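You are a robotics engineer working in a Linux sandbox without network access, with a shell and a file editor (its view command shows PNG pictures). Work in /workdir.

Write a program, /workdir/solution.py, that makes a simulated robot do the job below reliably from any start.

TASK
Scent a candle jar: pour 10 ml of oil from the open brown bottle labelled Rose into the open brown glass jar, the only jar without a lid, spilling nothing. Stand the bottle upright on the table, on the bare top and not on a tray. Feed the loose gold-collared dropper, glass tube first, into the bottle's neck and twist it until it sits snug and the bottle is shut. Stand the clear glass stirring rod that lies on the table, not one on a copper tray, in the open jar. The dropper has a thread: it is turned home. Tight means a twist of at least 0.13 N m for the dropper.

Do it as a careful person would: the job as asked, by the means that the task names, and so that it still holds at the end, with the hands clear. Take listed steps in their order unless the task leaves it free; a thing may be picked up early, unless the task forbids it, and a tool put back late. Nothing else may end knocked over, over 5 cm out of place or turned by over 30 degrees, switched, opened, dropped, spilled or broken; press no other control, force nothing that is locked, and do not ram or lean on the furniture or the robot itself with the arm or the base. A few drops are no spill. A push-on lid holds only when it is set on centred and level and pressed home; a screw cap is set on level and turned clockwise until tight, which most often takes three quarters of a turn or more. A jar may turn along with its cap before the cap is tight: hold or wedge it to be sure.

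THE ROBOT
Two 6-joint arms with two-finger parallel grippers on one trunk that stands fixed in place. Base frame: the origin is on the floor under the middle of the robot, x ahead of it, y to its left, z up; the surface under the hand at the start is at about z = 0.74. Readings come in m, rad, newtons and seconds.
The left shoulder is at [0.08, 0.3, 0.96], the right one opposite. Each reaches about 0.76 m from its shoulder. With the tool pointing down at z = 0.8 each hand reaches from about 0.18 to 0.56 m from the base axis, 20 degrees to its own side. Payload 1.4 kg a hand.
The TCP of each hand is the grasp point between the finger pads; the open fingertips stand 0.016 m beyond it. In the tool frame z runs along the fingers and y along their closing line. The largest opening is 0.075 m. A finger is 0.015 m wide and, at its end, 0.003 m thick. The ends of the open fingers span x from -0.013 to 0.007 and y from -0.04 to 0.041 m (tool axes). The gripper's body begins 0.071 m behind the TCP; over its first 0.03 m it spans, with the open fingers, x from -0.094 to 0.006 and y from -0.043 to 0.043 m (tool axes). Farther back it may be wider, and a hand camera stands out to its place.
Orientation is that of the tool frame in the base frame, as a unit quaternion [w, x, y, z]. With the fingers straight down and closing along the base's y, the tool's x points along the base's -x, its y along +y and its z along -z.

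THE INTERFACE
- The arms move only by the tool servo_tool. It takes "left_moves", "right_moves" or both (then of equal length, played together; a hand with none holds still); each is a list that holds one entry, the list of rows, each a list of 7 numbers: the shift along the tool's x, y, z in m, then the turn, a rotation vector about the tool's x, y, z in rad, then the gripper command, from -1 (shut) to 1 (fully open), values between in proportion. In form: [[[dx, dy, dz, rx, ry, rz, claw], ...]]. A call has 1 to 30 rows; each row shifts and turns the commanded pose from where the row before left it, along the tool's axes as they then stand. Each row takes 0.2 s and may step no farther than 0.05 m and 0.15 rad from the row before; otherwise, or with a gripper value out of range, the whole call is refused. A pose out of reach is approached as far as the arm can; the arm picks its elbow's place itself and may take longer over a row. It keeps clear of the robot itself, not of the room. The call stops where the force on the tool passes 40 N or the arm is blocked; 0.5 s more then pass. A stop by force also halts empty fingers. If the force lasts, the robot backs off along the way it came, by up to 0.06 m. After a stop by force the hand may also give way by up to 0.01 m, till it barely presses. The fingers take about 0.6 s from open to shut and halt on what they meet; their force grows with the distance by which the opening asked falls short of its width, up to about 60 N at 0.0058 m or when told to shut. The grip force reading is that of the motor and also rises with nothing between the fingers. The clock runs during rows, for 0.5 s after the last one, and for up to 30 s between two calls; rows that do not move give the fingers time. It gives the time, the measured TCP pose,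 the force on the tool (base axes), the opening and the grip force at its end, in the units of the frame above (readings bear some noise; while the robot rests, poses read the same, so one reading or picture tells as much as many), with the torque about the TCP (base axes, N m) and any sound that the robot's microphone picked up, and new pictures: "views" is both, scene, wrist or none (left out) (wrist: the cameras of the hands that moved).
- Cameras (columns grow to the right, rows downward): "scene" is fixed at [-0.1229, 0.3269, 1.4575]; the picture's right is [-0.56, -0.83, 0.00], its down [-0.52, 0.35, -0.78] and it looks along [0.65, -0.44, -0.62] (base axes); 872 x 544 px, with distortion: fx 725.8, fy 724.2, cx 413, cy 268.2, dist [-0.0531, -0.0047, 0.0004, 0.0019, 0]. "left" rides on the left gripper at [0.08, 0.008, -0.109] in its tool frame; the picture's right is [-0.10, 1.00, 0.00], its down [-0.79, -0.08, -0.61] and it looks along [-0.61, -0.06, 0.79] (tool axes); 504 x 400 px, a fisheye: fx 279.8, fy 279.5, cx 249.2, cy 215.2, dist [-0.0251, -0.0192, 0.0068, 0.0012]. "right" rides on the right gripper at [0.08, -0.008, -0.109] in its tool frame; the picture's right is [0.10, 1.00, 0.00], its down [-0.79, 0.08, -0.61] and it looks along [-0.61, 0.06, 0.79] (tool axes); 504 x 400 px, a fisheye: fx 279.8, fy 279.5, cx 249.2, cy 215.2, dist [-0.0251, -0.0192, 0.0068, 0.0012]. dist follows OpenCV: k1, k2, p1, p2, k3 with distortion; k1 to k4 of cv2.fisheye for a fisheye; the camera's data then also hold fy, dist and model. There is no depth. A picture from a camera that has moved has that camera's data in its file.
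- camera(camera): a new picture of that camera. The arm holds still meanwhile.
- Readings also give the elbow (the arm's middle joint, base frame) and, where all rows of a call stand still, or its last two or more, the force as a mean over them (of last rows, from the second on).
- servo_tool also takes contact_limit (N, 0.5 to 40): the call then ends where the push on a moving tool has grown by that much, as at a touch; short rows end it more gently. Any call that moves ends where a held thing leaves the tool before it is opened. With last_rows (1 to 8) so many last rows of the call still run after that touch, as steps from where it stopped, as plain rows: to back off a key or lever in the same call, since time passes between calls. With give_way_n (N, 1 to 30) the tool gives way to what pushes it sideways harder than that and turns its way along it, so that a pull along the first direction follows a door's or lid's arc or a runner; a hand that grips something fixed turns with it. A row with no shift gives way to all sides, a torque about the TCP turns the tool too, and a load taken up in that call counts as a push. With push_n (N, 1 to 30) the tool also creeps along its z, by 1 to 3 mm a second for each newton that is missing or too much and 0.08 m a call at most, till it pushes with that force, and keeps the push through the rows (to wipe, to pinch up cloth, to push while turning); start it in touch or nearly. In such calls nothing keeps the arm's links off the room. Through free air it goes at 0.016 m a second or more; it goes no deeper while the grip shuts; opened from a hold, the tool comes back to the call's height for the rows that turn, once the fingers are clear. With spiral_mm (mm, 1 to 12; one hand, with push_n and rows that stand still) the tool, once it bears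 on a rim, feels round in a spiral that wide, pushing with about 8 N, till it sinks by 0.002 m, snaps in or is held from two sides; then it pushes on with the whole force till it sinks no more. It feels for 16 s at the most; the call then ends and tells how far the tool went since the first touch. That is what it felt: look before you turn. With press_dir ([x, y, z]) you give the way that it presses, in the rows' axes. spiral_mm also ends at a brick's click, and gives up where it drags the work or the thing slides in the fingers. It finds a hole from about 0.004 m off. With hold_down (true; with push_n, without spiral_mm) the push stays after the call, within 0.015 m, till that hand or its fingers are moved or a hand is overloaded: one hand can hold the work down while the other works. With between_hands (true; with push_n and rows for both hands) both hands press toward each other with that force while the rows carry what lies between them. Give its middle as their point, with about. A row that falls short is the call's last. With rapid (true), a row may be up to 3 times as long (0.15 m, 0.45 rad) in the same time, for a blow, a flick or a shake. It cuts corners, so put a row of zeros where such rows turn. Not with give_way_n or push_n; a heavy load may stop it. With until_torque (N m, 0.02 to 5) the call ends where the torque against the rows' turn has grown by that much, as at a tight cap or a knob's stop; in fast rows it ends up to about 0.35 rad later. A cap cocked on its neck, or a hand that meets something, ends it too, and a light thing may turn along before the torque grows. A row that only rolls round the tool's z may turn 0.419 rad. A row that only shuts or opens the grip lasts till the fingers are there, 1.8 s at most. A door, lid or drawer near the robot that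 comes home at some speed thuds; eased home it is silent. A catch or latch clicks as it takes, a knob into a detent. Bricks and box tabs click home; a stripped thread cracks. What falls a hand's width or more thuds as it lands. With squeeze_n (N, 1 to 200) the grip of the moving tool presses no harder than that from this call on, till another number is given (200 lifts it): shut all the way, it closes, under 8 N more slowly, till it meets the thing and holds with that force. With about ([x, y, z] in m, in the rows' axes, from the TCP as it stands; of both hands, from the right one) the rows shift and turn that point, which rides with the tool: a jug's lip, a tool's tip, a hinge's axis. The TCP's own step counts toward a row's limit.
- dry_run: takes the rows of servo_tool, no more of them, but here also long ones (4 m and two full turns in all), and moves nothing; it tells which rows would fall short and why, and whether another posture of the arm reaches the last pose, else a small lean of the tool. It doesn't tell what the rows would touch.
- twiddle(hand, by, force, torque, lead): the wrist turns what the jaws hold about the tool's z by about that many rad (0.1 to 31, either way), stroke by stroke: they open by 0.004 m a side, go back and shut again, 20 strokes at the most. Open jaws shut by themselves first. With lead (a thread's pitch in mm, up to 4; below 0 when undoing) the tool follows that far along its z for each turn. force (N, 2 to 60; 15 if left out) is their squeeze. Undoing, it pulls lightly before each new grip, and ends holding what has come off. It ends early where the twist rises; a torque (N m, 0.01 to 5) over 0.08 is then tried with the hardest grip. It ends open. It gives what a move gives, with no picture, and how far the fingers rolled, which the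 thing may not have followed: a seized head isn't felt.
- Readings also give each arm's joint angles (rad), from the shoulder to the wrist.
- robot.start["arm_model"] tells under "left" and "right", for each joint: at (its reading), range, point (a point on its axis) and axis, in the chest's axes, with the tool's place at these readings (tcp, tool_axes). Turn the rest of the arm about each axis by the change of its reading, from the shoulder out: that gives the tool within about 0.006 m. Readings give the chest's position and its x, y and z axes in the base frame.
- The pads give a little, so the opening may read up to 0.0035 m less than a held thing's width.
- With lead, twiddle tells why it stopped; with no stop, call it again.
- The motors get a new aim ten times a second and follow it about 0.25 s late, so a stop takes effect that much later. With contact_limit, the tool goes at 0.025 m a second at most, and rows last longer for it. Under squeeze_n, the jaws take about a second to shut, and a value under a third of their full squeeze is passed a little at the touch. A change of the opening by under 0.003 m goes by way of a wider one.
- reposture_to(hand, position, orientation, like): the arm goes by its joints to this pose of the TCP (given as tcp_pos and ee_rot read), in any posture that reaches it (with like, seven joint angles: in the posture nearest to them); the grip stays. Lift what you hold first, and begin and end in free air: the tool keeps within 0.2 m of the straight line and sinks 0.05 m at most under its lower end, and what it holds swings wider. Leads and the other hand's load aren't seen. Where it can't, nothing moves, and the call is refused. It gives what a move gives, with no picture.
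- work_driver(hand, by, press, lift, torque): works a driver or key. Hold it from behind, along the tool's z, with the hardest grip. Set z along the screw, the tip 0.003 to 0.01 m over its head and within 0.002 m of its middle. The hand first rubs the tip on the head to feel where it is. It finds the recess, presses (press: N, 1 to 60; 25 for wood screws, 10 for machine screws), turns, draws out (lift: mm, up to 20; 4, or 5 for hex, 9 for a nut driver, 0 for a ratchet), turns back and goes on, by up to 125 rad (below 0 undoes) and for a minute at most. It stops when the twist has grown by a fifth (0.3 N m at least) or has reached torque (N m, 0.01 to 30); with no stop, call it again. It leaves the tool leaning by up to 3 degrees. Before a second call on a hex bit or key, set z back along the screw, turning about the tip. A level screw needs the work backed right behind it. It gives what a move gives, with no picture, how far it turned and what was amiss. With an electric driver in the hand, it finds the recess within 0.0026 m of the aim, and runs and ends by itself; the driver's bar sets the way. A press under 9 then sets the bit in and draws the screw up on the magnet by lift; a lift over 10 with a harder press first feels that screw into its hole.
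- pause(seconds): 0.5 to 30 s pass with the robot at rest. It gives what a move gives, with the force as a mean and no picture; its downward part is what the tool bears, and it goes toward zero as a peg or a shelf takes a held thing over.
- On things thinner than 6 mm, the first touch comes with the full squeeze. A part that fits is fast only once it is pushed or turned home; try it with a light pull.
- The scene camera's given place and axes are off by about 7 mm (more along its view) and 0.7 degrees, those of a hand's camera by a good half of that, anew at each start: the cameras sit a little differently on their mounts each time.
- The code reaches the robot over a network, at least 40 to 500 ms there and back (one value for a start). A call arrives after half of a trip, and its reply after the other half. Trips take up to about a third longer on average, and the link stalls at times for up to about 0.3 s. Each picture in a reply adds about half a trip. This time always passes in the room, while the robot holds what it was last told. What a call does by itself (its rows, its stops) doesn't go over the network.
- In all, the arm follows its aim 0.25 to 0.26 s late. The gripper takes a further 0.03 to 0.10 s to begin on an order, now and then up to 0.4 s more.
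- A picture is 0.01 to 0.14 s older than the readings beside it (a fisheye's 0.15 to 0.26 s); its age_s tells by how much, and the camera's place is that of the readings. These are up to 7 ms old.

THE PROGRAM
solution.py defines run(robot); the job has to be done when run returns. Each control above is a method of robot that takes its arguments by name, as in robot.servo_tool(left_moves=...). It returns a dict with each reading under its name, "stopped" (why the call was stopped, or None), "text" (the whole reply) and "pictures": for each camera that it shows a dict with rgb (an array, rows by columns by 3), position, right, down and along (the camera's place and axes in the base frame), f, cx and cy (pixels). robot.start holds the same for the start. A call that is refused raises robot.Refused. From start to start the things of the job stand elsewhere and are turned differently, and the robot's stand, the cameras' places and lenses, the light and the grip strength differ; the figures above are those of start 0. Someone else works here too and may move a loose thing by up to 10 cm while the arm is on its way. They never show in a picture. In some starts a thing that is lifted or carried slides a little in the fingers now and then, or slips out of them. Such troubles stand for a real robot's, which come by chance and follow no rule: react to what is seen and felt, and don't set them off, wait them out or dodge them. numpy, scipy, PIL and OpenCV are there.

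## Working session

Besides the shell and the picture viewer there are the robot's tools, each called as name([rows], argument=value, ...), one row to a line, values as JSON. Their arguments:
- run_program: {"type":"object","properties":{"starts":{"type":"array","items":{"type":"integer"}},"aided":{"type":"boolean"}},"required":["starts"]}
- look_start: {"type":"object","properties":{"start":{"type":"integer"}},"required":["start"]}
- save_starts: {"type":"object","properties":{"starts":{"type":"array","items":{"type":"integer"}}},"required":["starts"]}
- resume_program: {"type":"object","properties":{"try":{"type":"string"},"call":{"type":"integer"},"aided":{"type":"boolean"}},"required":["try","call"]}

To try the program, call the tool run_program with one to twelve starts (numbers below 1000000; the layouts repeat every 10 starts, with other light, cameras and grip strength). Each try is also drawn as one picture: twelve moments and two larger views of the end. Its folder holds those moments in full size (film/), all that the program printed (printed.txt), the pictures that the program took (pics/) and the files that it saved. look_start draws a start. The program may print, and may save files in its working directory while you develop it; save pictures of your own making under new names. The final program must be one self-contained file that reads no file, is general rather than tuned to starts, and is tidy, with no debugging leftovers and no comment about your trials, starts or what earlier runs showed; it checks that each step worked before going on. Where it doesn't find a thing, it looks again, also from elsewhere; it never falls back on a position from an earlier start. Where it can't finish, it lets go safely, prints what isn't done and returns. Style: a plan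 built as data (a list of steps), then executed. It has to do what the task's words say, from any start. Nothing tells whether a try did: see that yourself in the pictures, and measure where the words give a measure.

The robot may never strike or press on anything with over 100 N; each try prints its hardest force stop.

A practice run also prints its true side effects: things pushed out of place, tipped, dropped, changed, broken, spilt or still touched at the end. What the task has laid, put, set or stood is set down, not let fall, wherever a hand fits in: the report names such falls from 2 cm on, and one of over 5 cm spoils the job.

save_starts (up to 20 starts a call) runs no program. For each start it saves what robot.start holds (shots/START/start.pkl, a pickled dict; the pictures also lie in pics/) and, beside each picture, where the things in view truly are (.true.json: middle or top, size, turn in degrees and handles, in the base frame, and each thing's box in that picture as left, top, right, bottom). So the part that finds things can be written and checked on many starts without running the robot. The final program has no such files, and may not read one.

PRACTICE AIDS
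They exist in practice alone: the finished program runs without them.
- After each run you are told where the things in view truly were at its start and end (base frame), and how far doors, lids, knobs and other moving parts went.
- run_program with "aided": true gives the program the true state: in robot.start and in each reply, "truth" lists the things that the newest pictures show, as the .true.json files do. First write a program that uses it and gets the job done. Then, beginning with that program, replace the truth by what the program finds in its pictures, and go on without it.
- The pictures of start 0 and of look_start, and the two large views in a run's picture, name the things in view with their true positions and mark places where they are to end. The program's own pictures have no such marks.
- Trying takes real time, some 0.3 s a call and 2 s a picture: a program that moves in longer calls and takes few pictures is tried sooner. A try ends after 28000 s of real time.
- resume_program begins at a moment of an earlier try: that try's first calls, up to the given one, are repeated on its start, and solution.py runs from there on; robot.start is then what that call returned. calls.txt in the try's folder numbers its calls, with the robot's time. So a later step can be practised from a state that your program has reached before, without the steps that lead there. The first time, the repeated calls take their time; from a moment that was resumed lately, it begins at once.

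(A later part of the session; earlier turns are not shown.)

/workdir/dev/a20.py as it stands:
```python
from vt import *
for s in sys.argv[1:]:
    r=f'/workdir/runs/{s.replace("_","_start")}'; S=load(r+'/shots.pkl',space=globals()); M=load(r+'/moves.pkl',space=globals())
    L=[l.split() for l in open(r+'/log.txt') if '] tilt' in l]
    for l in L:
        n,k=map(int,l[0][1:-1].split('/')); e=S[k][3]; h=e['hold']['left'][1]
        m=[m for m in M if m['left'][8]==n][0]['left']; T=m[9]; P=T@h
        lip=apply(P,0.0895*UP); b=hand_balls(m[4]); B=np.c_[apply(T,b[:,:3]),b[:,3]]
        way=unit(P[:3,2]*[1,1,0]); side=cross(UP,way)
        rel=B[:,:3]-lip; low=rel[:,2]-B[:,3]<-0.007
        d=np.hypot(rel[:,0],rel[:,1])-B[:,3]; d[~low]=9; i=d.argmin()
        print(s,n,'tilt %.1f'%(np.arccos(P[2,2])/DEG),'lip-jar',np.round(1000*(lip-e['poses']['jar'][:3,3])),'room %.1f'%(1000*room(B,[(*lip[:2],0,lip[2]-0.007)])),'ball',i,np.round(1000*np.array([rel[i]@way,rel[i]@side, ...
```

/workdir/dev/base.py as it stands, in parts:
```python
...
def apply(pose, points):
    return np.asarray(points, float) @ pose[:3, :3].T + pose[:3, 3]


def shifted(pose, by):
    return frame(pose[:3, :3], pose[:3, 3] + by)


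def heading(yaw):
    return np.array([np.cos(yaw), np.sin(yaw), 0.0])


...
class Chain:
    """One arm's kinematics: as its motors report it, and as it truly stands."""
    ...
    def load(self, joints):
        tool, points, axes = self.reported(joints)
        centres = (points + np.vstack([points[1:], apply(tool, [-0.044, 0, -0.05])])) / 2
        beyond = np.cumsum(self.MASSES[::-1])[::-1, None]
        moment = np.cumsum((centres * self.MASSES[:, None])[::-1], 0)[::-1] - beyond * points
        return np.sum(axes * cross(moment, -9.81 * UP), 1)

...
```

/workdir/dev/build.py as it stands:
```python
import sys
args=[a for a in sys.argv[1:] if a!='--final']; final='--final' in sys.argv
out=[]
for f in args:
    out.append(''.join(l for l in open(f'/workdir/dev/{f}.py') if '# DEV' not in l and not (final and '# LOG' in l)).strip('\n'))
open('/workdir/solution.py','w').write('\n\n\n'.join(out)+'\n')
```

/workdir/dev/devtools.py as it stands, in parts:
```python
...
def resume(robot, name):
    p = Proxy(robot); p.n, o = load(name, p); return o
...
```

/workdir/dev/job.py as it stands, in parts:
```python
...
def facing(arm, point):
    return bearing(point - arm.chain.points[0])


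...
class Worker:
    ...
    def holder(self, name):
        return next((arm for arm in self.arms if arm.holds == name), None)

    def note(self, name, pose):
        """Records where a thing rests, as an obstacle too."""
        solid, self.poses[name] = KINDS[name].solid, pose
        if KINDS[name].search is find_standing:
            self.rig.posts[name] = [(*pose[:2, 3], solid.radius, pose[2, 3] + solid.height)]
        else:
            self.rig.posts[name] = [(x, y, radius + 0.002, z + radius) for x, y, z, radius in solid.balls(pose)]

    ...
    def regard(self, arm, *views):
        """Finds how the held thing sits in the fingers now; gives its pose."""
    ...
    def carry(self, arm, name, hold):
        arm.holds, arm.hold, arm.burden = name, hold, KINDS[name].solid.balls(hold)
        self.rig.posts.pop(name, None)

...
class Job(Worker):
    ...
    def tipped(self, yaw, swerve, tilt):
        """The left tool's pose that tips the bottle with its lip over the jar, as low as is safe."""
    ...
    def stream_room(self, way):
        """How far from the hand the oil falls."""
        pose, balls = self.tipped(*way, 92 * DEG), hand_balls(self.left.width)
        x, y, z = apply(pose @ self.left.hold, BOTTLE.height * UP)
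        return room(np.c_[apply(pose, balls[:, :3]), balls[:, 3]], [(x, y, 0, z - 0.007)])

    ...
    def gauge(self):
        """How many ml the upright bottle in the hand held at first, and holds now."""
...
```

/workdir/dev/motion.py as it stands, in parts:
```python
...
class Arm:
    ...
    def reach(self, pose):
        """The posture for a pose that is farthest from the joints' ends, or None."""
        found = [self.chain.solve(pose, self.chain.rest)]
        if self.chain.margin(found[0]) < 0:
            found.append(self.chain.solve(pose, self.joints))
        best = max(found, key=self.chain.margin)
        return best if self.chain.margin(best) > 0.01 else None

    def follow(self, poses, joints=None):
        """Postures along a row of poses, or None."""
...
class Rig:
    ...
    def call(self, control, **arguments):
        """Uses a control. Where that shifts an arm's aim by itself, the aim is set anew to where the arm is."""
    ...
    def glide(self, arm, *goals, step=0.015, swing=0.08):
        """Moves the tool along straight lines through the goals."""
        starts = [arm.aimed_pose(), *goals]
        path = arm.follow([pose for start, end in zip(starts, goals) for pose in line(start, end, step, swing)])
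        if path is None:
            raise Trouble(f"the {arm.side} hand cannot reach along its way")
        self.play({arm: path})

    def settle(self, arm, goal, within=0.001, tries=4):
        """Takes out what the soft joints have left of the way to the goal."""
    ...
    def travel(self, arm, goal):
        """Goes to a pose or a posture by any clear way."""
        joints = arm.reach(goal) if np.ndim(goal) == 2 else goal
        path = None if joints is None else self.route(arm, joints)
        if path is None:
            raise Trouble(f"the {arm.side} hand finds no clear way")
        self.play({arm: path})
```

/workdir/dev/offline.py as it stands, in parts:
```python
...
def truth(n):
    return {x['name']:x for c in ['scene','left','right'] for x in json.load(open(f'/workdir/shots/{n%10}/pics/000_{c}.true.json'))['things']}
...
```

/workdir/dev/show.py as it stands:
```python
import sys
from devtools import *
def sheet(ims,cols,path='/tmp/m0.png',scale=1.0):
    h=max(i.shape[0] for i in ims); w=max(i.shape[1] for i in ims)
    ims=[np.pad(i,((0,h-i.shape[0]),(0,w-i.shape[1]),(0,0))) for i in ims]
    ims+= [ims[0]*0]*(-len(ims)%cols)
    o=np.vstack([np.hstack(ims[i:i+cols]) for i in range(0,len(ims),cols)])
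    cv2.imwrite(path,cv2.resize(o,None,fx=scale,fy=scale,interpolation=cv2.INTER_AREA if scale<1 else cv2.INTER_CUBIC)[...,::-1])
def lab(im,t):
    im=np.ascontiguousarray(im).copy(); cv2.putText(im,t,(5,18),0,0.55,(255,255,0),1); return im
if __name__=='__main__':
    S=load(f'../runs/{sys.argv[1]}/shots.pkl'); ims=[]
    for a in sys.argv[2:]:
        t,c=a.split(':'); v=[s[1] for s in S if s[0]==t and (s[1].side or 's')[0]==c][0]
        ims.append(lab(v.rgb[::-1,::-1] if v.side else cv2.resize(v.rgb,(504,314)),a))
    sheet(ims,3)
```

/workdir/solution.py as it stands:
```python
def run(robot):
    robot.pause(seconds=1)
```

View /tmp/m0.png

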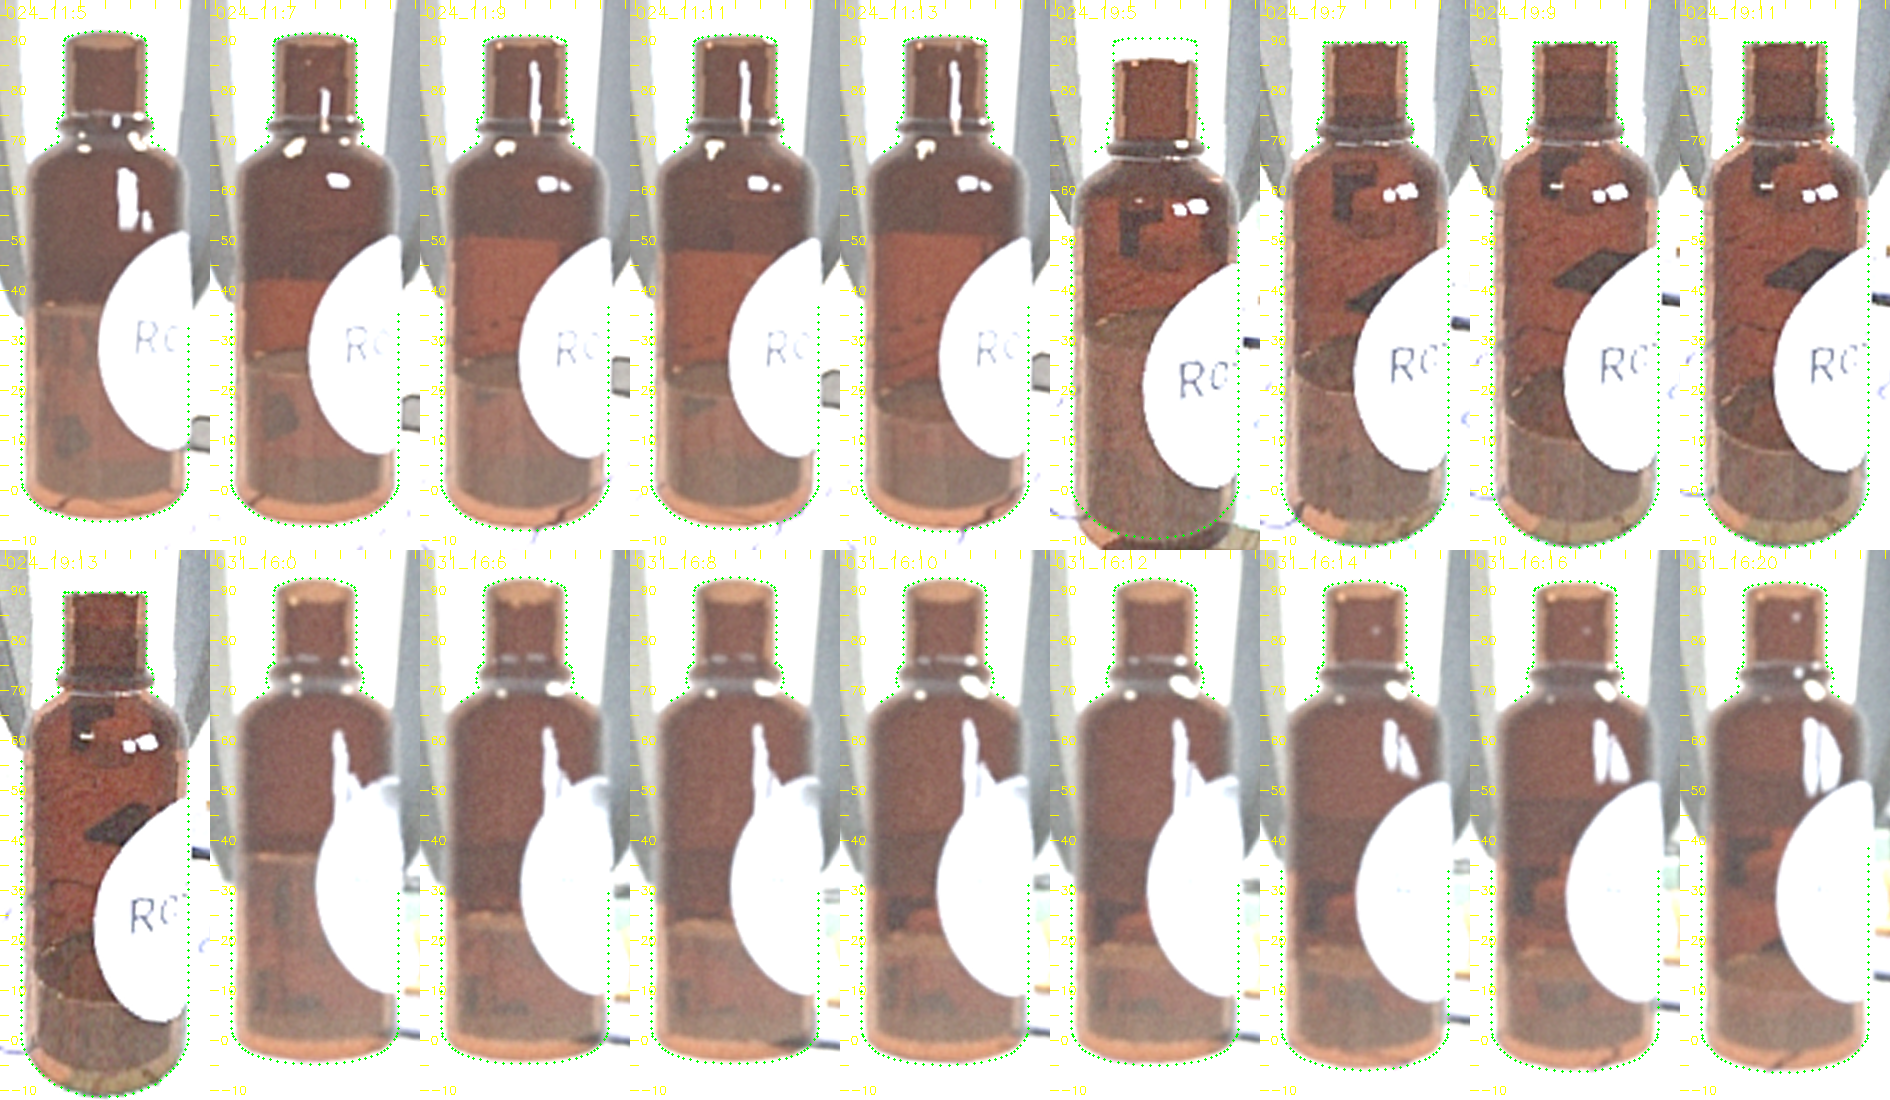

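resume_program(try="024_start11", call=113)

```text
start 11: the program ran to its end; ended at 219 s after 1 calls; force stops 0; side effects: drop rose tipped; drop rose is still touched; picture: runs/034_start11/film.png
truly, at the start (base frame, m): dropper bottle middle [0.466, 0.192, 0.787], turned -90.0 degrees; candle jar middle [0.548, 0.195, 0.785], turned -50.0 degrees; white table top [0.53, 0.1, 0.74], turned -90.0 degrees; glass stirring rod middle [0.379, -0.063, 0.744], turned -123.0 degrees; scent wheel chart middle [0.475, -0.267, 0.74], its own corners [[0.413, -0.203, 0.74], [0.411, -0.329, 0.741], [0.537, -0.331, 0.74], [0.539, -0.205, 0.74]], 100% lying open; pen middle [0.545, -0.348, 0.744], turned -4.0 degrees; dropper middle [0.354, 0.16, 0.751], turned -90.0 degrees; pen middle [0.553, -0.384, 0.744], turned 1.0 degrees; copper tray middle [0.533, 0.195, 0.747], turned -89.0 degrees; scent wheel chart middle [0.468, 0.458, 0.74], its own corners [[0.531, 0.521, 0.74], [0.405, 0.521, 0.74], [0.405, 0.395, 0.74], [0.531, 0.395, 0.74]], 100% lying open; unit button middle [0.447, 0.106, 0.758], slid to -0.0 (shut 0.0, open 0.001); pen middle [0.561, -0.42, 0.744], turned 6.0 degrees; power button middle [0.437, 0.101, 0.758], slid to -0.0 (shut 0.0, open 0.001); wooden wick holder middle [0.529, 0.151, 0.743], turned 1.0 degrees; hold button middle [0.447, 0.096, 0.758], slid to -0.0 (shut 0.0, open 0.001); probe thermometer middle [0.532, 0.104, 0.749], turned 2.0 degrees
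truly, at the end (base frame, m): dropper bottle middle [0.55, 0.246, 0.862], turned -71.0 degrees; candle jar middle [0.548, 0.195, 0.785], turned -50.0 degrees; white table top [0.53, 0.1, 0.74], turned -90.0 degrees; glass stirring rod middle [0.379, -0.063, 0.744], turned -123.0 degrees; copper tray middle [0.533, 0.195, 0.747], turned -89.0 degrees; round-headed scent strip middle [0.594, 0.178, 0.751], turned 43.0 degrees; round-headed scent strip middle [0.595, 0.179, 0.75], turned 46.0 degrees; round-headed scent strip middle [0.596, 0.175, 0.75], turned 41.0 degrees; wooden wick holder middle [0.529, 0.151, 0.743], turned 1.0 degrees; probe thermometer middle [0.532, 0.104, 0.749], turned 2.0 degrees; unit button middle [0.447, 0.106, 0.758], slid to -0.0 (shut 0.0, open 0.001); hold button middle [0.447, 0.096, 0.758], slid to -0.0 (shut 0.0, open 0.001); power button middle [0.437, 0.101, 0.758], slid to -0.0 (shut 0.0, open 0.001); plastic beaker middle [0.78, 0.22, 0.773], turned -90.0 degrees; dropper middle [0.354, 0.16, 0.751], turned -90.0 degrees; jar lid middle [0.75, 0.35, 0.747], turned -90.0 degrees
truly, parts that move: unit button slides from 0 (shut) to 1 (open) mm: -0 at the start, -0 to -0 on the way, -0 at the end; power button slides from 0 (shut) to 1 (open) mm: -0 at the start, -0 to -0 on the way, -0 at the end; hold button slides from 0 (shut) to 1 (open) mm: -0 at the start, -0 to -0 on the way, -0 at the end; kitchen scale tare button slides from 0 (shut) to 2 (open) mm: -0 at the start, -0 to -0 on the way, -0 at the end
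```

resume_program(try="024_start11", call=118)

```text
start 11: the program ran to its end; ended at 235 s after 1 calls; force stops 0; side effects: drop rose tipped; drop rose is still touched; something was spilt; picture: runs/035_start11/film.png
truly, at the start (base frame, m): dropper bottle middle [0.466, 0.192, 0.787], turned -90.0 degrees; candle jar middle [0.548, 0.195, 0.785], turned -50.0 degrees; white table top [0.53, 0.1, 0.74], turned -90.0 degrees; glass stirring rod middle [0.379, -0.063, 0.744], turned -123.0 degrees; scent wheel chart middle [0.475, -0.267, 0.74], its own corners [[0.413, -0.203, 0.74], [0.411, -0.329, 0.741], [0.537, -0.331, 0.74], [0.539, -0.205, 0.74]], 100% lying open; pen middle [0.545, -0.348, 0.744], turned -4.0 degrees; dropper middle [0.354, 0.16, 0.751], turned -90.0 degrees; pen middle [0.553, -0.384, 0.744], turned 1.0 degrees; copper tray middle [0.533, 0.195, 0.747], turned -89.0 degrees; scent wheel chart middle [0.468, 0.458, 0.74], its own corners [[0.531, 0.521, 0.74], [0.405, 0.521, 0.74], [0.405, 0.395, 0.74], [0.531, 0.395, 0.74]], 100% lying open; unit button middle [0.447, 0.106, 0.758], slid to -0.0 (shut 0.0, open 0.001); pen middle [0.561, -0.42, 0.744], turned 6.0 degrees; power button middle [0.437, 0.101, 0.758], slid to -0.0 (shut 0.0, open 0.001); wooden wick holder middle [0.529, 0.151, 0.743], turned 1.0 degrees; hold button middle [0.447, 0.096, 0.758], slid to -0.0 (shut 0.0, open 0.001); probe thermometer middle [0.532, 0.104, 0.749], turned 2.0 degrees
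truly, at the end (base frame, m): dropper bottle middle [0.551, 0.242, 0.877], turned 47.0 degrees; candle jar middle [0.548, 0.195, 0.785], turned -50.0 degrees; white table top [0.53, 0.1, 0.74], turned -90.0 degrees; glass stirring rod middle [0.379, -0.063, 0.744], turned -123.0 degrees; copper tray middle [0.533, 0.195, 0.747], turned -89.0 degrees; round-headed scent strip middle [0.594, 0.178, 0.751], turned 43.0 degrees; round-headed scent strip middle [0.595, 0.179, 0.75], turned 46.0 degrees; round-headed scent strip middle [0.595, 0.175, 0.75], turned 41.0 degrees; wooden wick holder middle [0.529, 0.151, 0.743], turned 1.0 degrees; probe thermometer middle [0.532, 0.104, 0.749], turned 2.0 degrees; unit button middle [0.447, 0.106, 0.758], slid to -0.0 (shut 0.0, open 0.001); hold button middle [0.447, 0.096, 0.758], slid to -0.0 (shut 0.0, open 0.001); power button middle [0.437, 0.101, 0.758], slid to -0.0 (shut 0.0, open 0.001); plastic beaker middle [0.78, 0.22, 0.773], turned -90.0 degrees; dropper middle [0.354, 0.16, 0.751], turned -90.0 degrees; instruction card middle [0.54, 0.01, 0.74], turned -91.0 degrees
truly, parts that move: unit button slides from 0 (shut) to 1 (open) mm: -0 at the start, -0 to -0 on the way, -0 at the end; power button slides from 0 (shut) to 1 (open) mm: -0 at the start, -0 to -0 on the way, -0 at the end; hold button slides from 0 (shut) to 1 (open) mm: -0 at the start, -0 to -0 on the way, -0 at the end
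```

```bash
cd /workdir/dev; cat > e10.py <<'E'
import time
def restore(robot, run, ck, call, shot):
    J = resume(robot, f"/workdir/runs/{run}/{ck}.ck"); n0 = J.rig.robot.n; J.rig.robot.n = call
    for m in load(f"/workdir/runs/{run}/moves.pkl"):
        for s, a in J.rig.arms.items():
            x = m[s]
            if n0 < x[8] <= call:
                a.play = np.clip(a.play - (x[1] - a.joints), -Chain.BACKLASH, Chain.BACKLASH); a.aim, a.joints, a.width, a.opening = x[0], x[1], x[4], x[5]
    e = load(f"/workdir/runs/{run}/shots.pkl")[shot][3]
    for n, p in e["poses"].items():
        if not J.holder(n): J.note(n, p)
    for s, h in e["hold"].items():
        if h[0]: J.carry(J.rig.arms[s], h[0], h[1])
    return J
def main(robot):
    J = restore(robot, "024_start11", "take_bottle", 113, 13); rig, arm = J.rig, J.left
    way, t = (-0.8989, -0.6981), 96.3 * DEG
    def swing(a, b, n): rig.glide(arm, *[J.tipped(*way, t) for t in np.linspace(a, b, n)], step=0.02, swing=0.12)
    swing(t - 12 * DEG, t - 0.5 * DEG, 14)
    rig.robot.camera(camera="left")
    for i in range(3):
        rig.settle(arm, J.tipped(*way, t), 0.0005, 1); rig.robot.camera(camera="left")
    for i in range(16):
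        time.sleep(0.4); r = rig.robot.camera(camera="left"); log(r["time_s"] if "time_s" in r else "", rig.robot.truth["dropper bottle"])
E
python3 build.py base survey motion vision job devtools x e10
```

```text
(no output)
```

resume_program(try="024_start11", call=113, aided=true)

```text
start 11: the program ran to its end; ended at 233 s after 24 calls; force stops 0; side effects: drop rose tipped; drop rose is still touched; something was spilt; picture: runs/036_start11/film.png
truly, at the start (base frame, m): dropper bottle middle [0.466, 0.192, 0.787], turned -90.0 degrees; candle jar middle [0.548, 0.195, 0.785], turned -50.0 degrees; white table top [0.53, 0.1, 0.74], turned -90.0 degrees; glass stirring rod middle [0.379, -0.063, 0.744], turned -123.0 degrees; scent wheel chart middle [0.475, -0.267, 0.74], its own corners [[0.413, -0.203, 0.74], [0.411, -0.329, 0.741], [0.537, -0.331, 0.74], [0.539, -0.205, 0.74]], 100% lying open; pen middle [0.545, -0.348, 0.744], turned -4.0 degrees; dropper middle [0.354, 0.16, 0.751], turned -90.0 degrees; pen middle [0.553, -0.384, 0.744], turned 1.0 degrees; copper tray middle [0.533, 0.195, 0.747], turned -89.0 degrees; scent wheel chart middle [0.468, 0.458, 0.74], its own corners [[0.531, 0.521, 0.74], [0.405, 0.521, 0.74], [0.405, 0.395, 0.74], [0.531, 0.395, 0.74]], 100% lying open; unit button middle [0.447, 0.106, 0.758], slid to -0.0 (shut 0.0, open 0.001); pen middle [0.561, -0.42, 0.744], turned 6.0 degrees; power button middle [0.437, 0.101, 0.758], slid to -0.0 (shut 0.0, open 0.001); wooden wick holder middle [0.529, 0.151, 0.743], turned 1.0 degrees; hold button middle [0.447, 0.096, 0.758], slid to -0.0 (shut 0.0, open 0.001); probe thermometer middle [0.532, 0.104, 0.749], turned 2.0 degrees
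truly, at the end (base frame, m): dropper bottle middle [0.551, 0.242, 0.878], turned 48.0 degrees; candle jar middle [0.548, 0.195, 0.785], turned -50.0 degrees; white table top [0.53, 0.1, 0.74], turned -90.0 degrees; glass stirring rod middle [0.379, -0.063, 0.744], turned -123.0 degrees; copper tray middle [0.533, 0.195, 0.747], turned -89.0 degrees; round-headed scent strip middle [0.594, 0.178, 0.751], turned 43.0 degrees; round-headed scent strip middle [0.595, 0.179, 0.75], turned 46.0 degrees; round-headed scent strip middle [0.595, 0.175, 0.75], turned 41.0 degrees; wooden wick holder middle [0.529, 0.151, 0.743], turned 1.0 degrees; probe thermometer middle [0.532, 0.104, 0.749], turned 2.0 degrees; unit button middle [0.447, 0.106, 0.758], slid to -0.0 (shut 0.0, open 0.001); hold button middle [0.447, 0.096, 0.758], slid to -0.0 (shut 0.0, open 0.001); power button middle [0.437, 0.101, 0.758], slid to -0.0 (shut 0.0, open 0.001); plastic beaker middle [0.78, 0.22, 0.773], turned -90.0 degrees; dropper middle [0.354, 0.16, 0.751], turned -90.0 degrees; instruction card middle [0.54, 0.01, 0.74], turned -91.0 degrees
truly, parts that move: unit button slides from 0 (shut) to 1 (open) mm: -0 at the start, -0 to -0 on the way, -0 at the end; power button slides from 0 (shut) to 1 (open) mm: -0 at the start, -0 to -0 on the way, -0 at the end; hold button slides from 0 (shut) to 1 (open) mm: -0 at the start, -0 to -0 on the way, -0 at the end
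```

```bash
cd /workdir/dev; export OMP_NUM_THREADS=1; cut -c1-200 ../runs/036_start11/log.txt | head -20; cat > zs.py <<'E'
from vt import *
import glob
F=sorted(glob.glob(f'/workdir/runs/{sys.argv[1].replace("_","_start")}/pics/*{sys.argv[2]}.png')); x0,y0,w=map(int,sys.argv[3:6])
def z(f):
    im=cv2.imread(f)[::-1,::-1,::-1]
    im=(255*(im/255)**0.55).astype(np.uint8)
    return lab(cv2.resize(im[y0:y0+w,x0:x0+w],(300,300),interpolation=cv2.INTER_CUBIC),f[-13:])
sheet([z(f) for f in F[-24:]],6)
E
python3 zs.py 036_11 left 210 70 130
```

```text
[122/-1]  {'name': 'dropper bottle', 'centre': [0.551, 0.242, 0.878], 'size': [0.033, 0.033, 0.09], 'yaw': 47.0, 'tilt': 94, 'foot_top_z': [0.857, 0.899]}
[123/-1]  {'name': 'dropper bottle', 'centre': [0.551, 0.242, 0.878], 'size': [0.033, 0.033, 0.09], 'yaw': 47.0, 'tilt': 94, 'foot_top_z': [0.857, 0.899]}
[124/-1]  {'name': 'dropper bottle', 'centre': [0.551, 0.242, 0.878], 'size': [0.033, 0.033, 0.09], 'yaw': 47.0, 'tilt': 94, 'foot_top_z': [0.857, 0.899]}
[125/-1]  {'name': 'dropper bottle', 'centre': [0.551, 0.242, 0.878], 'size': [0.033, 0.033, 0.09], 'yaw': 47.0, 'tilt': 94, 'foot_top_z': [0.857, 0.899]}
[126/-1]  {'name': 'dropper bottle', 'centre': [0.551, 0.242, 0.878], 'size': [0.033, 0.033, 0.09], 'yaw': 47.0, 'tilt': 94, 'foot_top_z': [0.857, 0.899]}
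[127/-1]  {'name': 'dropper bottle', 'centre': [0.551, 0.242, 0.878], 'size': [0.033, 0.033, 0.09], 'yaw': 47.0, 'tilt': 94, 'foot_top_z': [0.857, 0.899]}
[128/-1]  {'name': 'dropper bottle', 'centre': [0.551, 0.242, 0.878], 'size': [0.033, 0.033, 0.09], 'yaw': 47.0, 'tilt': 94, 'foot_top_z': [0.857, 0.899]}
[129/-1]  {'name': 'dropper bottle', 'centre': [0.551, 0.242, 0.878], 'size': [0.033, 0.033, 0.09], 'yaw': 47.0, 'tilt': 94, 'foot_top_z': [0.857, 0.899]}
[130/-1]  {'name': 'dropper bottle', 'centre': [0.551, 0.242, 0.878], 'size': [0.033, 0.033, 0.09], 'yaw': 47.0, 'tilt': 94, 'foot_top_z': [0.857, 0.899]}
[131/-1]  {'name': 'dropper bottle', 'centre': [0.551, 0.242, 0.878], 'size': [0.033, 0.033, 0.09], 'yaw': 48.0, 'tilt': 94, 'foot_top_z': [0.857, 0.899]}
[132/-1]  {'name': 'dropper bottle', 'centre': [0.551, 0.242, 0.878], 'size': [0.033, 0.033, 0.09], 'yaw': 48.0, 'tilt': 94, 'foot_top_z': [0.857, 0.899]}
[133/-1]  {'name': 'dropper bottle', 'centre': [0.551, 0.242, 0.878], 'size': [0.033, 0.033, 0.09], 'yaw': 48.0, 'tilt': 94, 'foot_top_z': [0.857, 0.899]}
[134/-1]  {'name': 'dropper bottle', 'centre': [0.551, 0.242, 0.878], 'size': [0.033, 0.033, 0.09], 'yaw': 48.0, 'tilt': 94, 'foot_top_z': [0.857, 0.899]}
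[135/-1]  {'name': 'dropper bottle', 'centre': [0.551, 0.242, 0.878], 'size': [0.033, 0.033, 0.09], 'yaw': 48.0, 'tilt': 94, 'foot_top_z': [0.857, 0.899]}
[136/-1]  {'name': 'dropper bottle', 'centre': [0.551, 0.242, 0.878], 'size': [0.033, 0.033, 0.09], 'yaw': 48.0, 'tilt': 94, 'foot_top_z': [0.857, 0.899]}
[137/-1]  {'name': 'dropper bottle', 'centre': [0.551, 0.242, 0.878], 'size': [0.033, 0.033, 0.09], 'yaw': 48.0, 'tilt': 94, 'foot_top_z': [0.857, 0.899]}
```

View /tmp/m0.png

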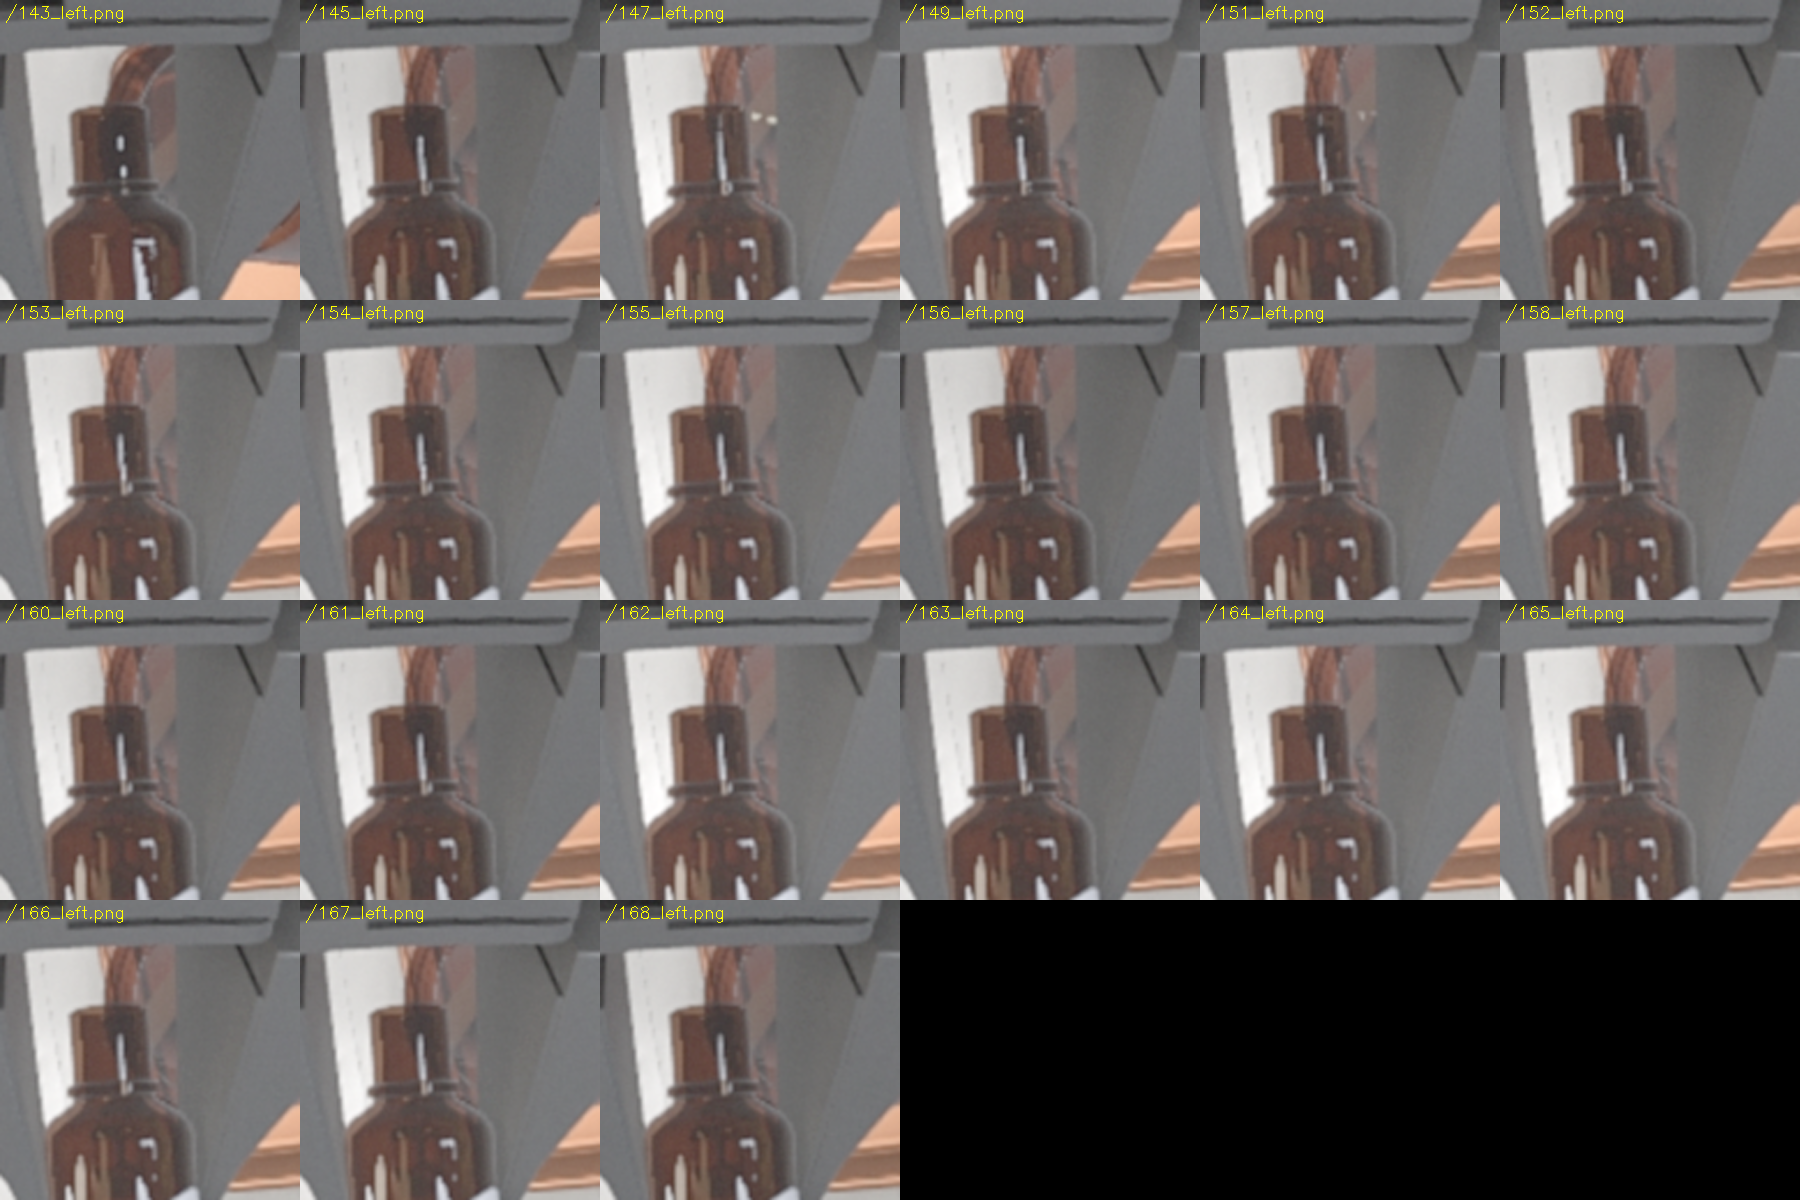

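```bash
cd /workdir/dev; export OMP_NUM_THREADS=1; sed -n '/^import time/,/^    return J/p' e10.py >> x.py; cat > e10.py <<'E'
def main(robot):
    J = restore(robot, "024_start11", "take_bottle", 113, 13); rig, arm = J.rig, J.left
    way, t = (-0.8989, -0.6981), 97.5 * DEG
    J.poses["jar"] = shifted(J.poses["jar"], 0.016 * heading(sum(way)))
    def swing(a, b, n): rig.glide(arm, *[J.tipped(*way, t) for t in np.linspace(a, b, n)], step=0.02, swing=0.12)
    swing(84 * DEG, t - 0.5 * DEG, 14)
    rig.settle(arm, J.tipped(*way, t), 0.0005, 3); rig.call("pause", seconds=8)
E
python3 build.py base survey motion vision job devtools x e10; cat offline.py | head -30
```

```text
from show import *
from calib import *
import glob,json,os,types
def pics(run):
    for f in sorted(glob.glob(f'/workdir/runs/{run}/pics/*.json')):
        p=json.load(open(f)); p['rgb']=cv2.imread(f[:-4]+'png')[...,::-1].copy(); k,c=os.path.basename(f)[:-5].split('_'); yield int(k),c,p
def truth(n):
    return {x['name']:x for c in ['scene','left','right'] for x in json.load(open(f'/workdir/shots/{n%10}/pics/000_{c}.true.json'))['things']}
if __name__=='__main__':
  for run in sys.argv[1:]:
    n=int(run.split('start')[1]); st=pickle.load(open(f'/workdir/shots/{n}/start.pkl','rb'))
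    rig=Rig(types.SimpleNamespace(start=st)); S=rig.survey
    for k,c,p in sorted(pics(run),key=lambda t:(t[0],t[1]!='scene')):
        v=rig.view(p,c)
        if v.side:
            a=rig.arms[c]; v.play=np.clip(a.joints-v.joints,-Chain.BACKLASH,Chain.BACKLASH); a.aim=a.joints=v.joints; S.place(v)
        S.add(v)
    t={}
    for p in S.pairs:
        k=''.join(sorted((S.views[i].side or 's')[0] for i in p[:2])); t[k]=t.get(k,0)+1
    np.set_printoptions(precision=2)
    print(run,t,S.tied('left'),S.tied('right'),'prior',np.array([np.sum(((c.errors-c.USUAL)/c.SPREAD)**2) for c in S.chains.values()]),end=' ')
    for a in rig.arms.values():
        o=rig.other(a); o.joints=o.chain.rest
        q=a.chain.solve(frame(tool_rot(a.sign*-60*DEG,44*DEG),[0.54,-0.13*a.sign,0.92]),a.chain.rest)
        print(a.side,'margin %.2f'%a.chain.margin(q),'clear %.3f'%(rig.clearance(a,q) if q is not None else 9),end=' ')
    print()
    dump(S.views,f'/tmp/{run}.views')
```

resume_program(try="024_start11", call=113)

```text
start 11: the program ran to its end; ended at 233 s after 5 calls; force stops 0; side effects: drop rose tipped; drop rose is still touched; something was spilt; picture: runs/037_start11/film.png
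truly, at the start (base frame, m): dropper bottle middle [0.466, 0.192, 0.787], turned -90.0 degrees; candle jar middle [0.548, 0.195, 0.785], turned -50.0 degrees; white table top [0.53, 0.1, 0.74], turned -90.0 degrees; glass stirring rod middle [0.379, -0.063, 0.744], turned -123.0 degrees; scent wheel chart middle [0.475, -0.267, 0.74], its own corners [[0.413, -0.203, 0.74], [0.411, -0.329, 0.741], [0.537, -0.331, 0.74], [0.539, -0.205, 0.74]], 100% lying open; pen middle [0.545, -0.348, 0.744], turned -4.0 degrees; dropper middle [0.354, 0.16, 0.751], turned -90.0 degrees; pen middle [0.553, -0.384, 0.744], turned 1.0 degrees; copper tray middle [0.533, 0.195, 0.747], turned -89.0 degrees; scent wheel chart middle [0.468, 0.458, 0.74], its own corners [[0.531, 0.521, 0.74], [0.405, 0.521, 0.74], [0.405, 0.395, 0.74], [0.531, 0.395, 0.74]], 100% lying open; unit button middle [0.447, 0.106, 0.758], slid to -0.0 (shut 0.0, open 0.001); pen middle [0.561, -0.42, 0.744], turned 6.0 degrees; power button middle [0.437, 0.101, 0.758], slid to -0.0 (shut 0.0, open 0.001); wooden wick holder middle [0.529, 0.151, 0.743], turned 1.0 degrees; hold button middle [0.447, 0.096, 0.758], slid to -0.0 (shut 0.0, open 0.001); probe thermometer middle [0.532, 0.104, 0.749], turned 2.0 degrees
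truly, at the end (base frame, m): dropper bottle middle [0.549, 0.226, 0.868], turned 57.0 degrees; candle jar middle [0.548, 0.195, 0.785], turned -50.0 degrees; white table top [0.53, 0.1, 0.74], turned -90.0 degrees; glass stirring rod middle [0.379, -0.063, 0.744], turned -123.0 degrees; copper tray middle [0.533, 0.195, 0.747], turned -89.0 degrees; round-headed scent strip middle [0.594, 0.178, 0.751], turned 43.0 degrees; round-headed scent strip middle [0.595, 0.179, 0.75], turned 46.0 degrees; round-headed scent strip middle [0.595, 0.175, 0.75], turned 41.0 degrees; wooden wick holder middle [0.529, 0.151, 0.743], turned 1.0 degrees; probe thermometer middle [0.532, 0.104, 0.749], turned 2.0 degrees; unit button middle [0.447, 0.106, 0.758], slid to -0.0 (shut 0.0, open 0.001); hold button middle [0.447, 0.096, 0.758], slid to -0.0 (shut 0.0, open 0.001); power button middle [0.437, 0.101, 0.758], slid to -0.0 (shut 0.0, open 0.001); instruction card middle [0.54, 0.01, 0.74], turned -91.0 degrees; dropper middle [0.354, 0.16, 0.751], turned -90.0 degrees; plastic beaker middle [0.78, 0.22, 0.773], turned -90.0 degrees
truly, parts that move: unit button slides from 0 (shut) to 1 (open) mm: -0 at the start, -0 to -0 on the way, -0 at the end; power button slides from 0 (shut) to 1 (open) mm: -0 at the start, -0 to -0 on the way, -0 at the end; hold button slides from 0 (shut) to 1 (open) mm: -0 at the start, -0 to -0 on the way, -0 at the end
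```

```bash
cd /workdir/dev; export OMP_NUM_THREADS=1; cat > jt.py <<'E'
from vt import *
import job as _j, vision as _v, motion as _m
from job import *
for m in (_j,_v,_m): m.log=lambda *a:None; m.mark=lambda *a,**k:None
def ck(run,name): return load(f'/workdir/runs/{run.replace("_","_start")}/{name}.ck',space=globals())[1]
def shots(run): return load(f'/workdir/runs/{run.replace("_","_start")}/shots.pkl',space=globals())
E
cat > a21.py <<'E'
from jt import *
for run in ('024_11','024_16','024_13'):
    J=ck(run,'take_bottle'); a=J.left; best=facing(a,J.poses['jar'][:3,3]); print(run,J.poses['jar'][:3,3], a.chain.low,a.chain.high)
    for sw in (0,-20,-30,-40,-60,-90,20,40):
        row=[]
        for off in np.arange(-100,101,20):
            way=(best+off*DEG,sw*DEG); P=[J.tipped(*way,t*DEG) for t in (0,20,40,60,80,90,98)]
            q=a.reach(P[0]); p=None if q is None else a.follow(P,q)
            row.append('  -  ' if p is None else '%.2f '%min(map(a.chain.margin,p)))
        print('%4d'%sw,''.join(row),'room %.0f lip %.0f'%(1000*J.stream_room(way),1000*(apply(J.tipped(*way,93*DEG)@a.hold,0.0895*UP)-J.poses['jar'][:3,3])[2]))
E
python3 a21.py
```

```text
024_11 [0.544  0.2015 0.742 ] [-2.5831 -1.5359  0.55   -1.5359  0.0349 -2.0595] [3.0194 2.0595 3.0543 1.5359 3.1067 2.0595]
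   0   -    -    -    -    -    -    -    -    -    -    -   room 19 lip 113
 -20   -    -  0.52   -    -    -    -    -    -    -    -   room 17 lip 113
 -30   -    -  0.65 0.45   -    -    -    -    -    -    -   room 16 lip 116
 -40   -    -  0.42 0.57 0.28   -    -    -    -    -    -   room 15 lip 122
 -60   -    -  0.17 0.37 0.47 0.29   -    -    -    -    -   room 11 lip 135
 -90   -    -    -    -    -    -    -    -    -    -    -   room 1 lip 147
  20   -    -    -    -    -    -    -    -  0.52   -    -   room 17 lip 113
  40   -    -    -    -    -    -  0.29 0.59 0.37   -    -   room 14 lip 122
024_16 [0.5559 0.1005 0.7421] [-2.5831 -1.5359  0.55   -1.5359  0.0349 -2.0595] [3.0194 2.0595 3.0543 1.5359 3.1067 2.0595]
   0   -    -    -    -    -    -    -    -    -    -    -   room 18 lip 113
 -20   -    -  0.10   -    -    -    -    -    -    -    -   room 16 lip 113
 -30   -    -  0.53   -    -    -    -    -    -    -    -   room 15 lip 118
 -40   -    -  0.36 0.65   -    -    -    -    -    -    -   room 14 lip 124
 -60   -    -  0.14 0.32 0.56 0.36   -    -    -    -    -   room 10 lip 135
 -90   -    -  0.06 0.02 0.04 0.10 0.13   -    -    -    -   room -1 lip 147
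  20   -    -    -    -    -    -    -    -  0.08   -    -   room 16 lip 113
  40   -    -    -    -    -    -    -  0.53 0.38   -    -   room 14 lip 124
024_13 [0.6062 0.062  0.7419] [-2.5831 -1.5359  0.55   -1.5359  0.0349 -2.0595] [3.0194 2.0595 3.0543 1.5359 3.1067 2.0595]
   0   -    -    -    -    -    -    -    -    -    -    -   room 20 lip 113
 -20   -    -    -    -    -    -    -    -    -    -    -   room 18 lip 113
 -30   -    -    -    -    -    -    -    -    -    -    -   room 17 lip 116
 -40   -    -    -  0.16   -    -    -    -    -    -    -   room 15 lip 122
 -60   -    -    -  0.36 0.52   -    -    -    -    -    -   room 12 lip 134
 -90   -    -    -  0.19 0.21 0.28 0.22   -    -    -    -   room 1 lip 147
  20   -    -    -    -    -    -    -    -    -    -    -   room 18 lip 113
  40   -    -    -    -    -    -    -  0.20   -    -    -   room 16 lip 122
```

```bash
cd /workdir/dev; cat > e10.py <<'E'
def main(robot):
    J = restore(robot, "024_start11", "take_bottle", 110, 13); rig, arm = J.rig, J.left
    way = (facing(arm, J.poses["jar"][:3, 3]) - 62 * DEG, -20 * DEG)
    rig.travel(arm, J.tipped(*way, 0))
    for t in (96.5, 99):
        J.tip(way, t * DEG); rig.settle(arm, J.tipped(*way, 0), 0.002); log("gauge", J.gauge())
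E
python3 build.py base survey motion vision job devtools x e10
```

```text
(no output)
```

resume_program(try="024_start11", call=110)

```text
start 11: the program ran to its end; ended at 225 s after 5 calls; force stops 0; side effects: drop rose is still touched; picture: runs/038_start11/film.png
truly, at the start (base frame, m): dropper bottle middle [0.466, 0.192, 0.787], turned -90.0 degrees; candle jar middle [0.548, 0.195, 0.785], turned -50.0 degrees; white table top [0.53, 0.1, 0.74], turned -90.0 degrees; glass stirring rod middle [0.379, -0.063, 0.744], turned -123.0 degrees; scent wheel chart middle [0.475, -0.267, 0.74], its own corners [[0.413, -0.203, 0.74], [0.411, -0.329, 0.741], [0.537, -0.331, 0.74], [0.539, -0.205, 0.74]], 100% lying open; pen middle [0.545, -0.348, 0.744], turned -4.0 degrees; dropper middle [0.354, 0.16, 0.751], turned -90.0 degrees; pen middle [0.553, -0.384, 0.744], turned 1.0 degrees; copper tray middle [0.533, 0.195, 0.747], turned -89.0 degrees; scent wheel chart middle [0.468, 0.458, 0.74], its own corners [[0.531, 0.521, 0.74], [0.405, 0.521, 0.74], [0.405, 0.395, 0.74], [0.531, 0.395, 0.74]], 100% lying open; unit button middle [0.447, 0.106, 0.758], slid to -0.0 (shut 0.0, open 0.001); pen middle [0.561, -0.42, 0.744], turned 6.0 degrees; power button middle [0.437, 0.101, 0.758], slid to -0.0 (shut 0.0, open 0.001); wooden wick holder middle [0.529, 0.151, 0.743], turned 1.0 degrees; hold button middle [0.447, 0.096, 0.758], slid to -0.0 (shut 0.0, open 0.001); probe thermometer middle [0.532, 0.104, 0.749], turned 2.0 degrees
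truly, at the end (base frame, m): dropper bottle middle [0.548, 0.206, 0.914], turned -110.0 degrees; candle jar middle [0.548, 0.195, 0.785], turned -50.0 degrees; white table top [0.53, 0.1, 0.74], turned -90.0 degrees; glass stirring rod middle [0.379, -0.063, 0.744], turned -123.0 degrees; copper tray middle [0.533, 0.195, 0.747], turned -89.0 degrees; round-headed scent strip middle [0.594, 0.178, 0.751], turned 43.0 degrees; round-headed scent strip middle [0.595, 0.179, 0.75], turned 46.0 degrees; round-headed scent strip middle [0.596, 0.175, 0.75], turned 41.0 degrees; wooden wick holder middle [0.529, 0.151, 0.743], turned 1.0 degrees; probe thermometer middle [0.532, 0.104, 0.749], turned 2.0 degrees; unit button middle [0.447, 0.106, 0.758], slid to -0.0 (shut 0.0, open 0.001); hold button middle [0.447, 0.096, 0.758], slid to -0.0 (shut 0.0, open 0.001); power button middle [0.437, 0.101, 0.758], slid to -0.0 (shut 0.0, open 0.001); instruction card middle [0.54, 0.01, 0.74], turned -91.0 degrees; dropper middle [0.354, 0.16, 0.751], turned -90.0 degrees; plastic beaker middle [0.78, 0.22, 0.773], turned -90.0 degrees
truly, parts that move: unit button slides from 0 (shut) to 1 (open) mm: -0 at the start, -0 to -0 on the way, -0 at the end; power button slides from 0 (shut) to 1 (open) mm: -0 at the start, -0 to -0 on the way, -0 at the end; hold button slides from 0 (shut) to 1 (open) mm: -0 at the start, -0 to -0 on the way, -0 at the end; kitchen scale tare button slides from 0 (shut) to 2 (open) mm: -0 at the start, -0 to -0 on the way, -0 at the end
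EXC Trouble('the oil would not fall clear into the jar')
```

```bash
cd /workdir/dev; export OMP_NUM_THREADS=1; grep "gauge\|tilt" ../runs/038_start11/log.txt | tr '\n' ' '; python3 a20.py 038_11
```

```text
    J.tip(way, t * DEG); rig.settle(arm, J.tipped(*way, 0), 0.002); log("gauge", J.gauge()) 
```

```bash
cd /workdir/dev; grep dry ../runs/038_start11/log.txt | head -1; cat > e10.py <<'E'
def main(robot):
    J = restore(robot, "024_start11", "take_bottle", 110, 13); rig, arm = J.rig, J.left
    way = (facing(arm, J.poses["jar"][:3, 3]) - 62 * DEG, -20 * DEG)
    def swing(a, b, n): rig.glide(arm, *[J.tipped(*way, t) for t in np.linspace(a, b, n)], step=0.02, swing=0.12)
    rig.travel(arm, J.tipped(*way, 0))
    for t in np.array([96.5, 99]) * DEG:
        swing(0, 84 * DEG, 16); J.regard(arm); swing(84 * DEG, t - 0.5 * DEG, 14)
        rig.settle(arm, J.tipped(*way, t), 0.0005, 3); rig.call("pause", seconds=8); log("tilt", t / DEG)
        swing(t, 0, 20); rig.settle(arm, J.tipped(*way, 0), 0.002); log("gauge", J.gauge())
E
python3 build.py base survey motion vision job devtools x e10
```

```text
[114/0] dry 0.01534 0
```

resume_program(try="024_start11", call=110)

```text
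start 11: the program ran to its end; ended at 276 s after 28 calls; force stops 0; side effects: drop rose is still touched; something was spilt; picture: runs/039_start11/film.png
truly, at the start (base frame, m): dropper bottle middle [0.466, 0.192, 0.787], turned -90.0 degrees; candle jar middle [0.548, 0.195, 0.785], turned -50.0 degrees; white table top [0.53, 0.1, 0.74], turned -90.0 degrees; glass stirring rod middle [0.379, -0.063, 0.744], turned -123.0 degrees; scent wheel chart middle [0.475, -0.267, 0.74], its own corners [[0.413, -0.203, 0.74], [0.411, -0.329, 0.741], [0.537, -0.331, 0.74], [0.539, -0.205, 0.74]], 100% lying open; pen middle [0.545, -0.348, 0.744], turned -4.0 degrees; dropper middle [0.354, 0.16, 0.751], turned -90.0 degrees; pen middle [0.553, -0.384, 0.744], turned 1.0 degrees; copper tray middle [0.533, 0.195, 0.747], turned -89.0 degrees; scent wheel chart middle [0.468, 0.458, 0.74], its own corners [[0.531, 0.521, 0.74], [0.405, 0.521, 0.74], [0.405, 0.395, 0.74], [0.531, 0.395, 0.74]], 100% lying open; unit button middle [0.447, 0.106, 0.758], slid to -0.0 (shut 0.0, open 0.001); pen middle [0.561, -0.42, 0.744], turned 6.0 degrees; power button middle [0.437, 0.101, 0.758], slid to -0.0 (shut 0.0, open 0.001); wooden wick holder middle [0.529, 0.151, 0.743], turned 1.0 degrees; hold button middle [0.447, 0.096, 0.758], slid to -0.0 (shut 0.0, open 0.001); probe thermometer middle [0.532, 0.104, 0.749], turned 2.0 degrees
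truly, at the end (base frame, m): dropper bottle middle [0.549, 0.206, 0.919], turned -110.0 degrees; candle jar middle [0.548, 0.195, 0.785], turned -50.0 degrees; white table top [0.53, 0.1, 0.74], turned -90.0 degrees; glass stirring rod middle [0.379, -0.063, 0.744], turned -123.0 degrees; copper tray middle [0.533, 0.195, 0.747], turned -89.0 degrees; round-headed scent strip middle [0.594, 0.178, 0.751], turned 43.0 degrees; round-headed scent strip middle [0.595, 0.179, 0.75], turned 46.0 degrees; round-headed scent strip middle [0.596, 0.175, 0.75], turned 41.0 degrees; wooden wick holder middle [0.529, 0.151, 0.743], turned 1.0 degrees; probe thermometer middle [0.532, 0.104, 0.749], turned 2.0 degrees; unit button middle [0.447, 0.106, 0.758], slid to -0.0 (shut 0.0, open 0.001); hold button middle [0.447, 0.096, 0.758], slid to -0.0 (shut 0.0, open 0.001); power button middle [0.437, 0.101, 0.758], slid to -0.0 (shut 0.0, open 0.001); instruction card middle [0.54, 0.01, 0.74], turned -91.0 degrees; plastic beaker middle [0.78, 0.22, 0.773], turned -90.0 degrees; dropper middle [0.354, 0.16, 0.751], turned -90.0 degrees
truly, parts that move: unit button slides from 0 (shut) to 1 (open) mm: -0 at the start, -0 to -0 on the way, -0 at the end; power button slides from 0 (shut) to 1 (open) mm: -0 at the start, -0 to -0 on the way, -0 at the end; hold button slides from 0 (shut) to 1 (open) mm: -0 at the start, -0 to -0 on the way, -0 at the end
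```

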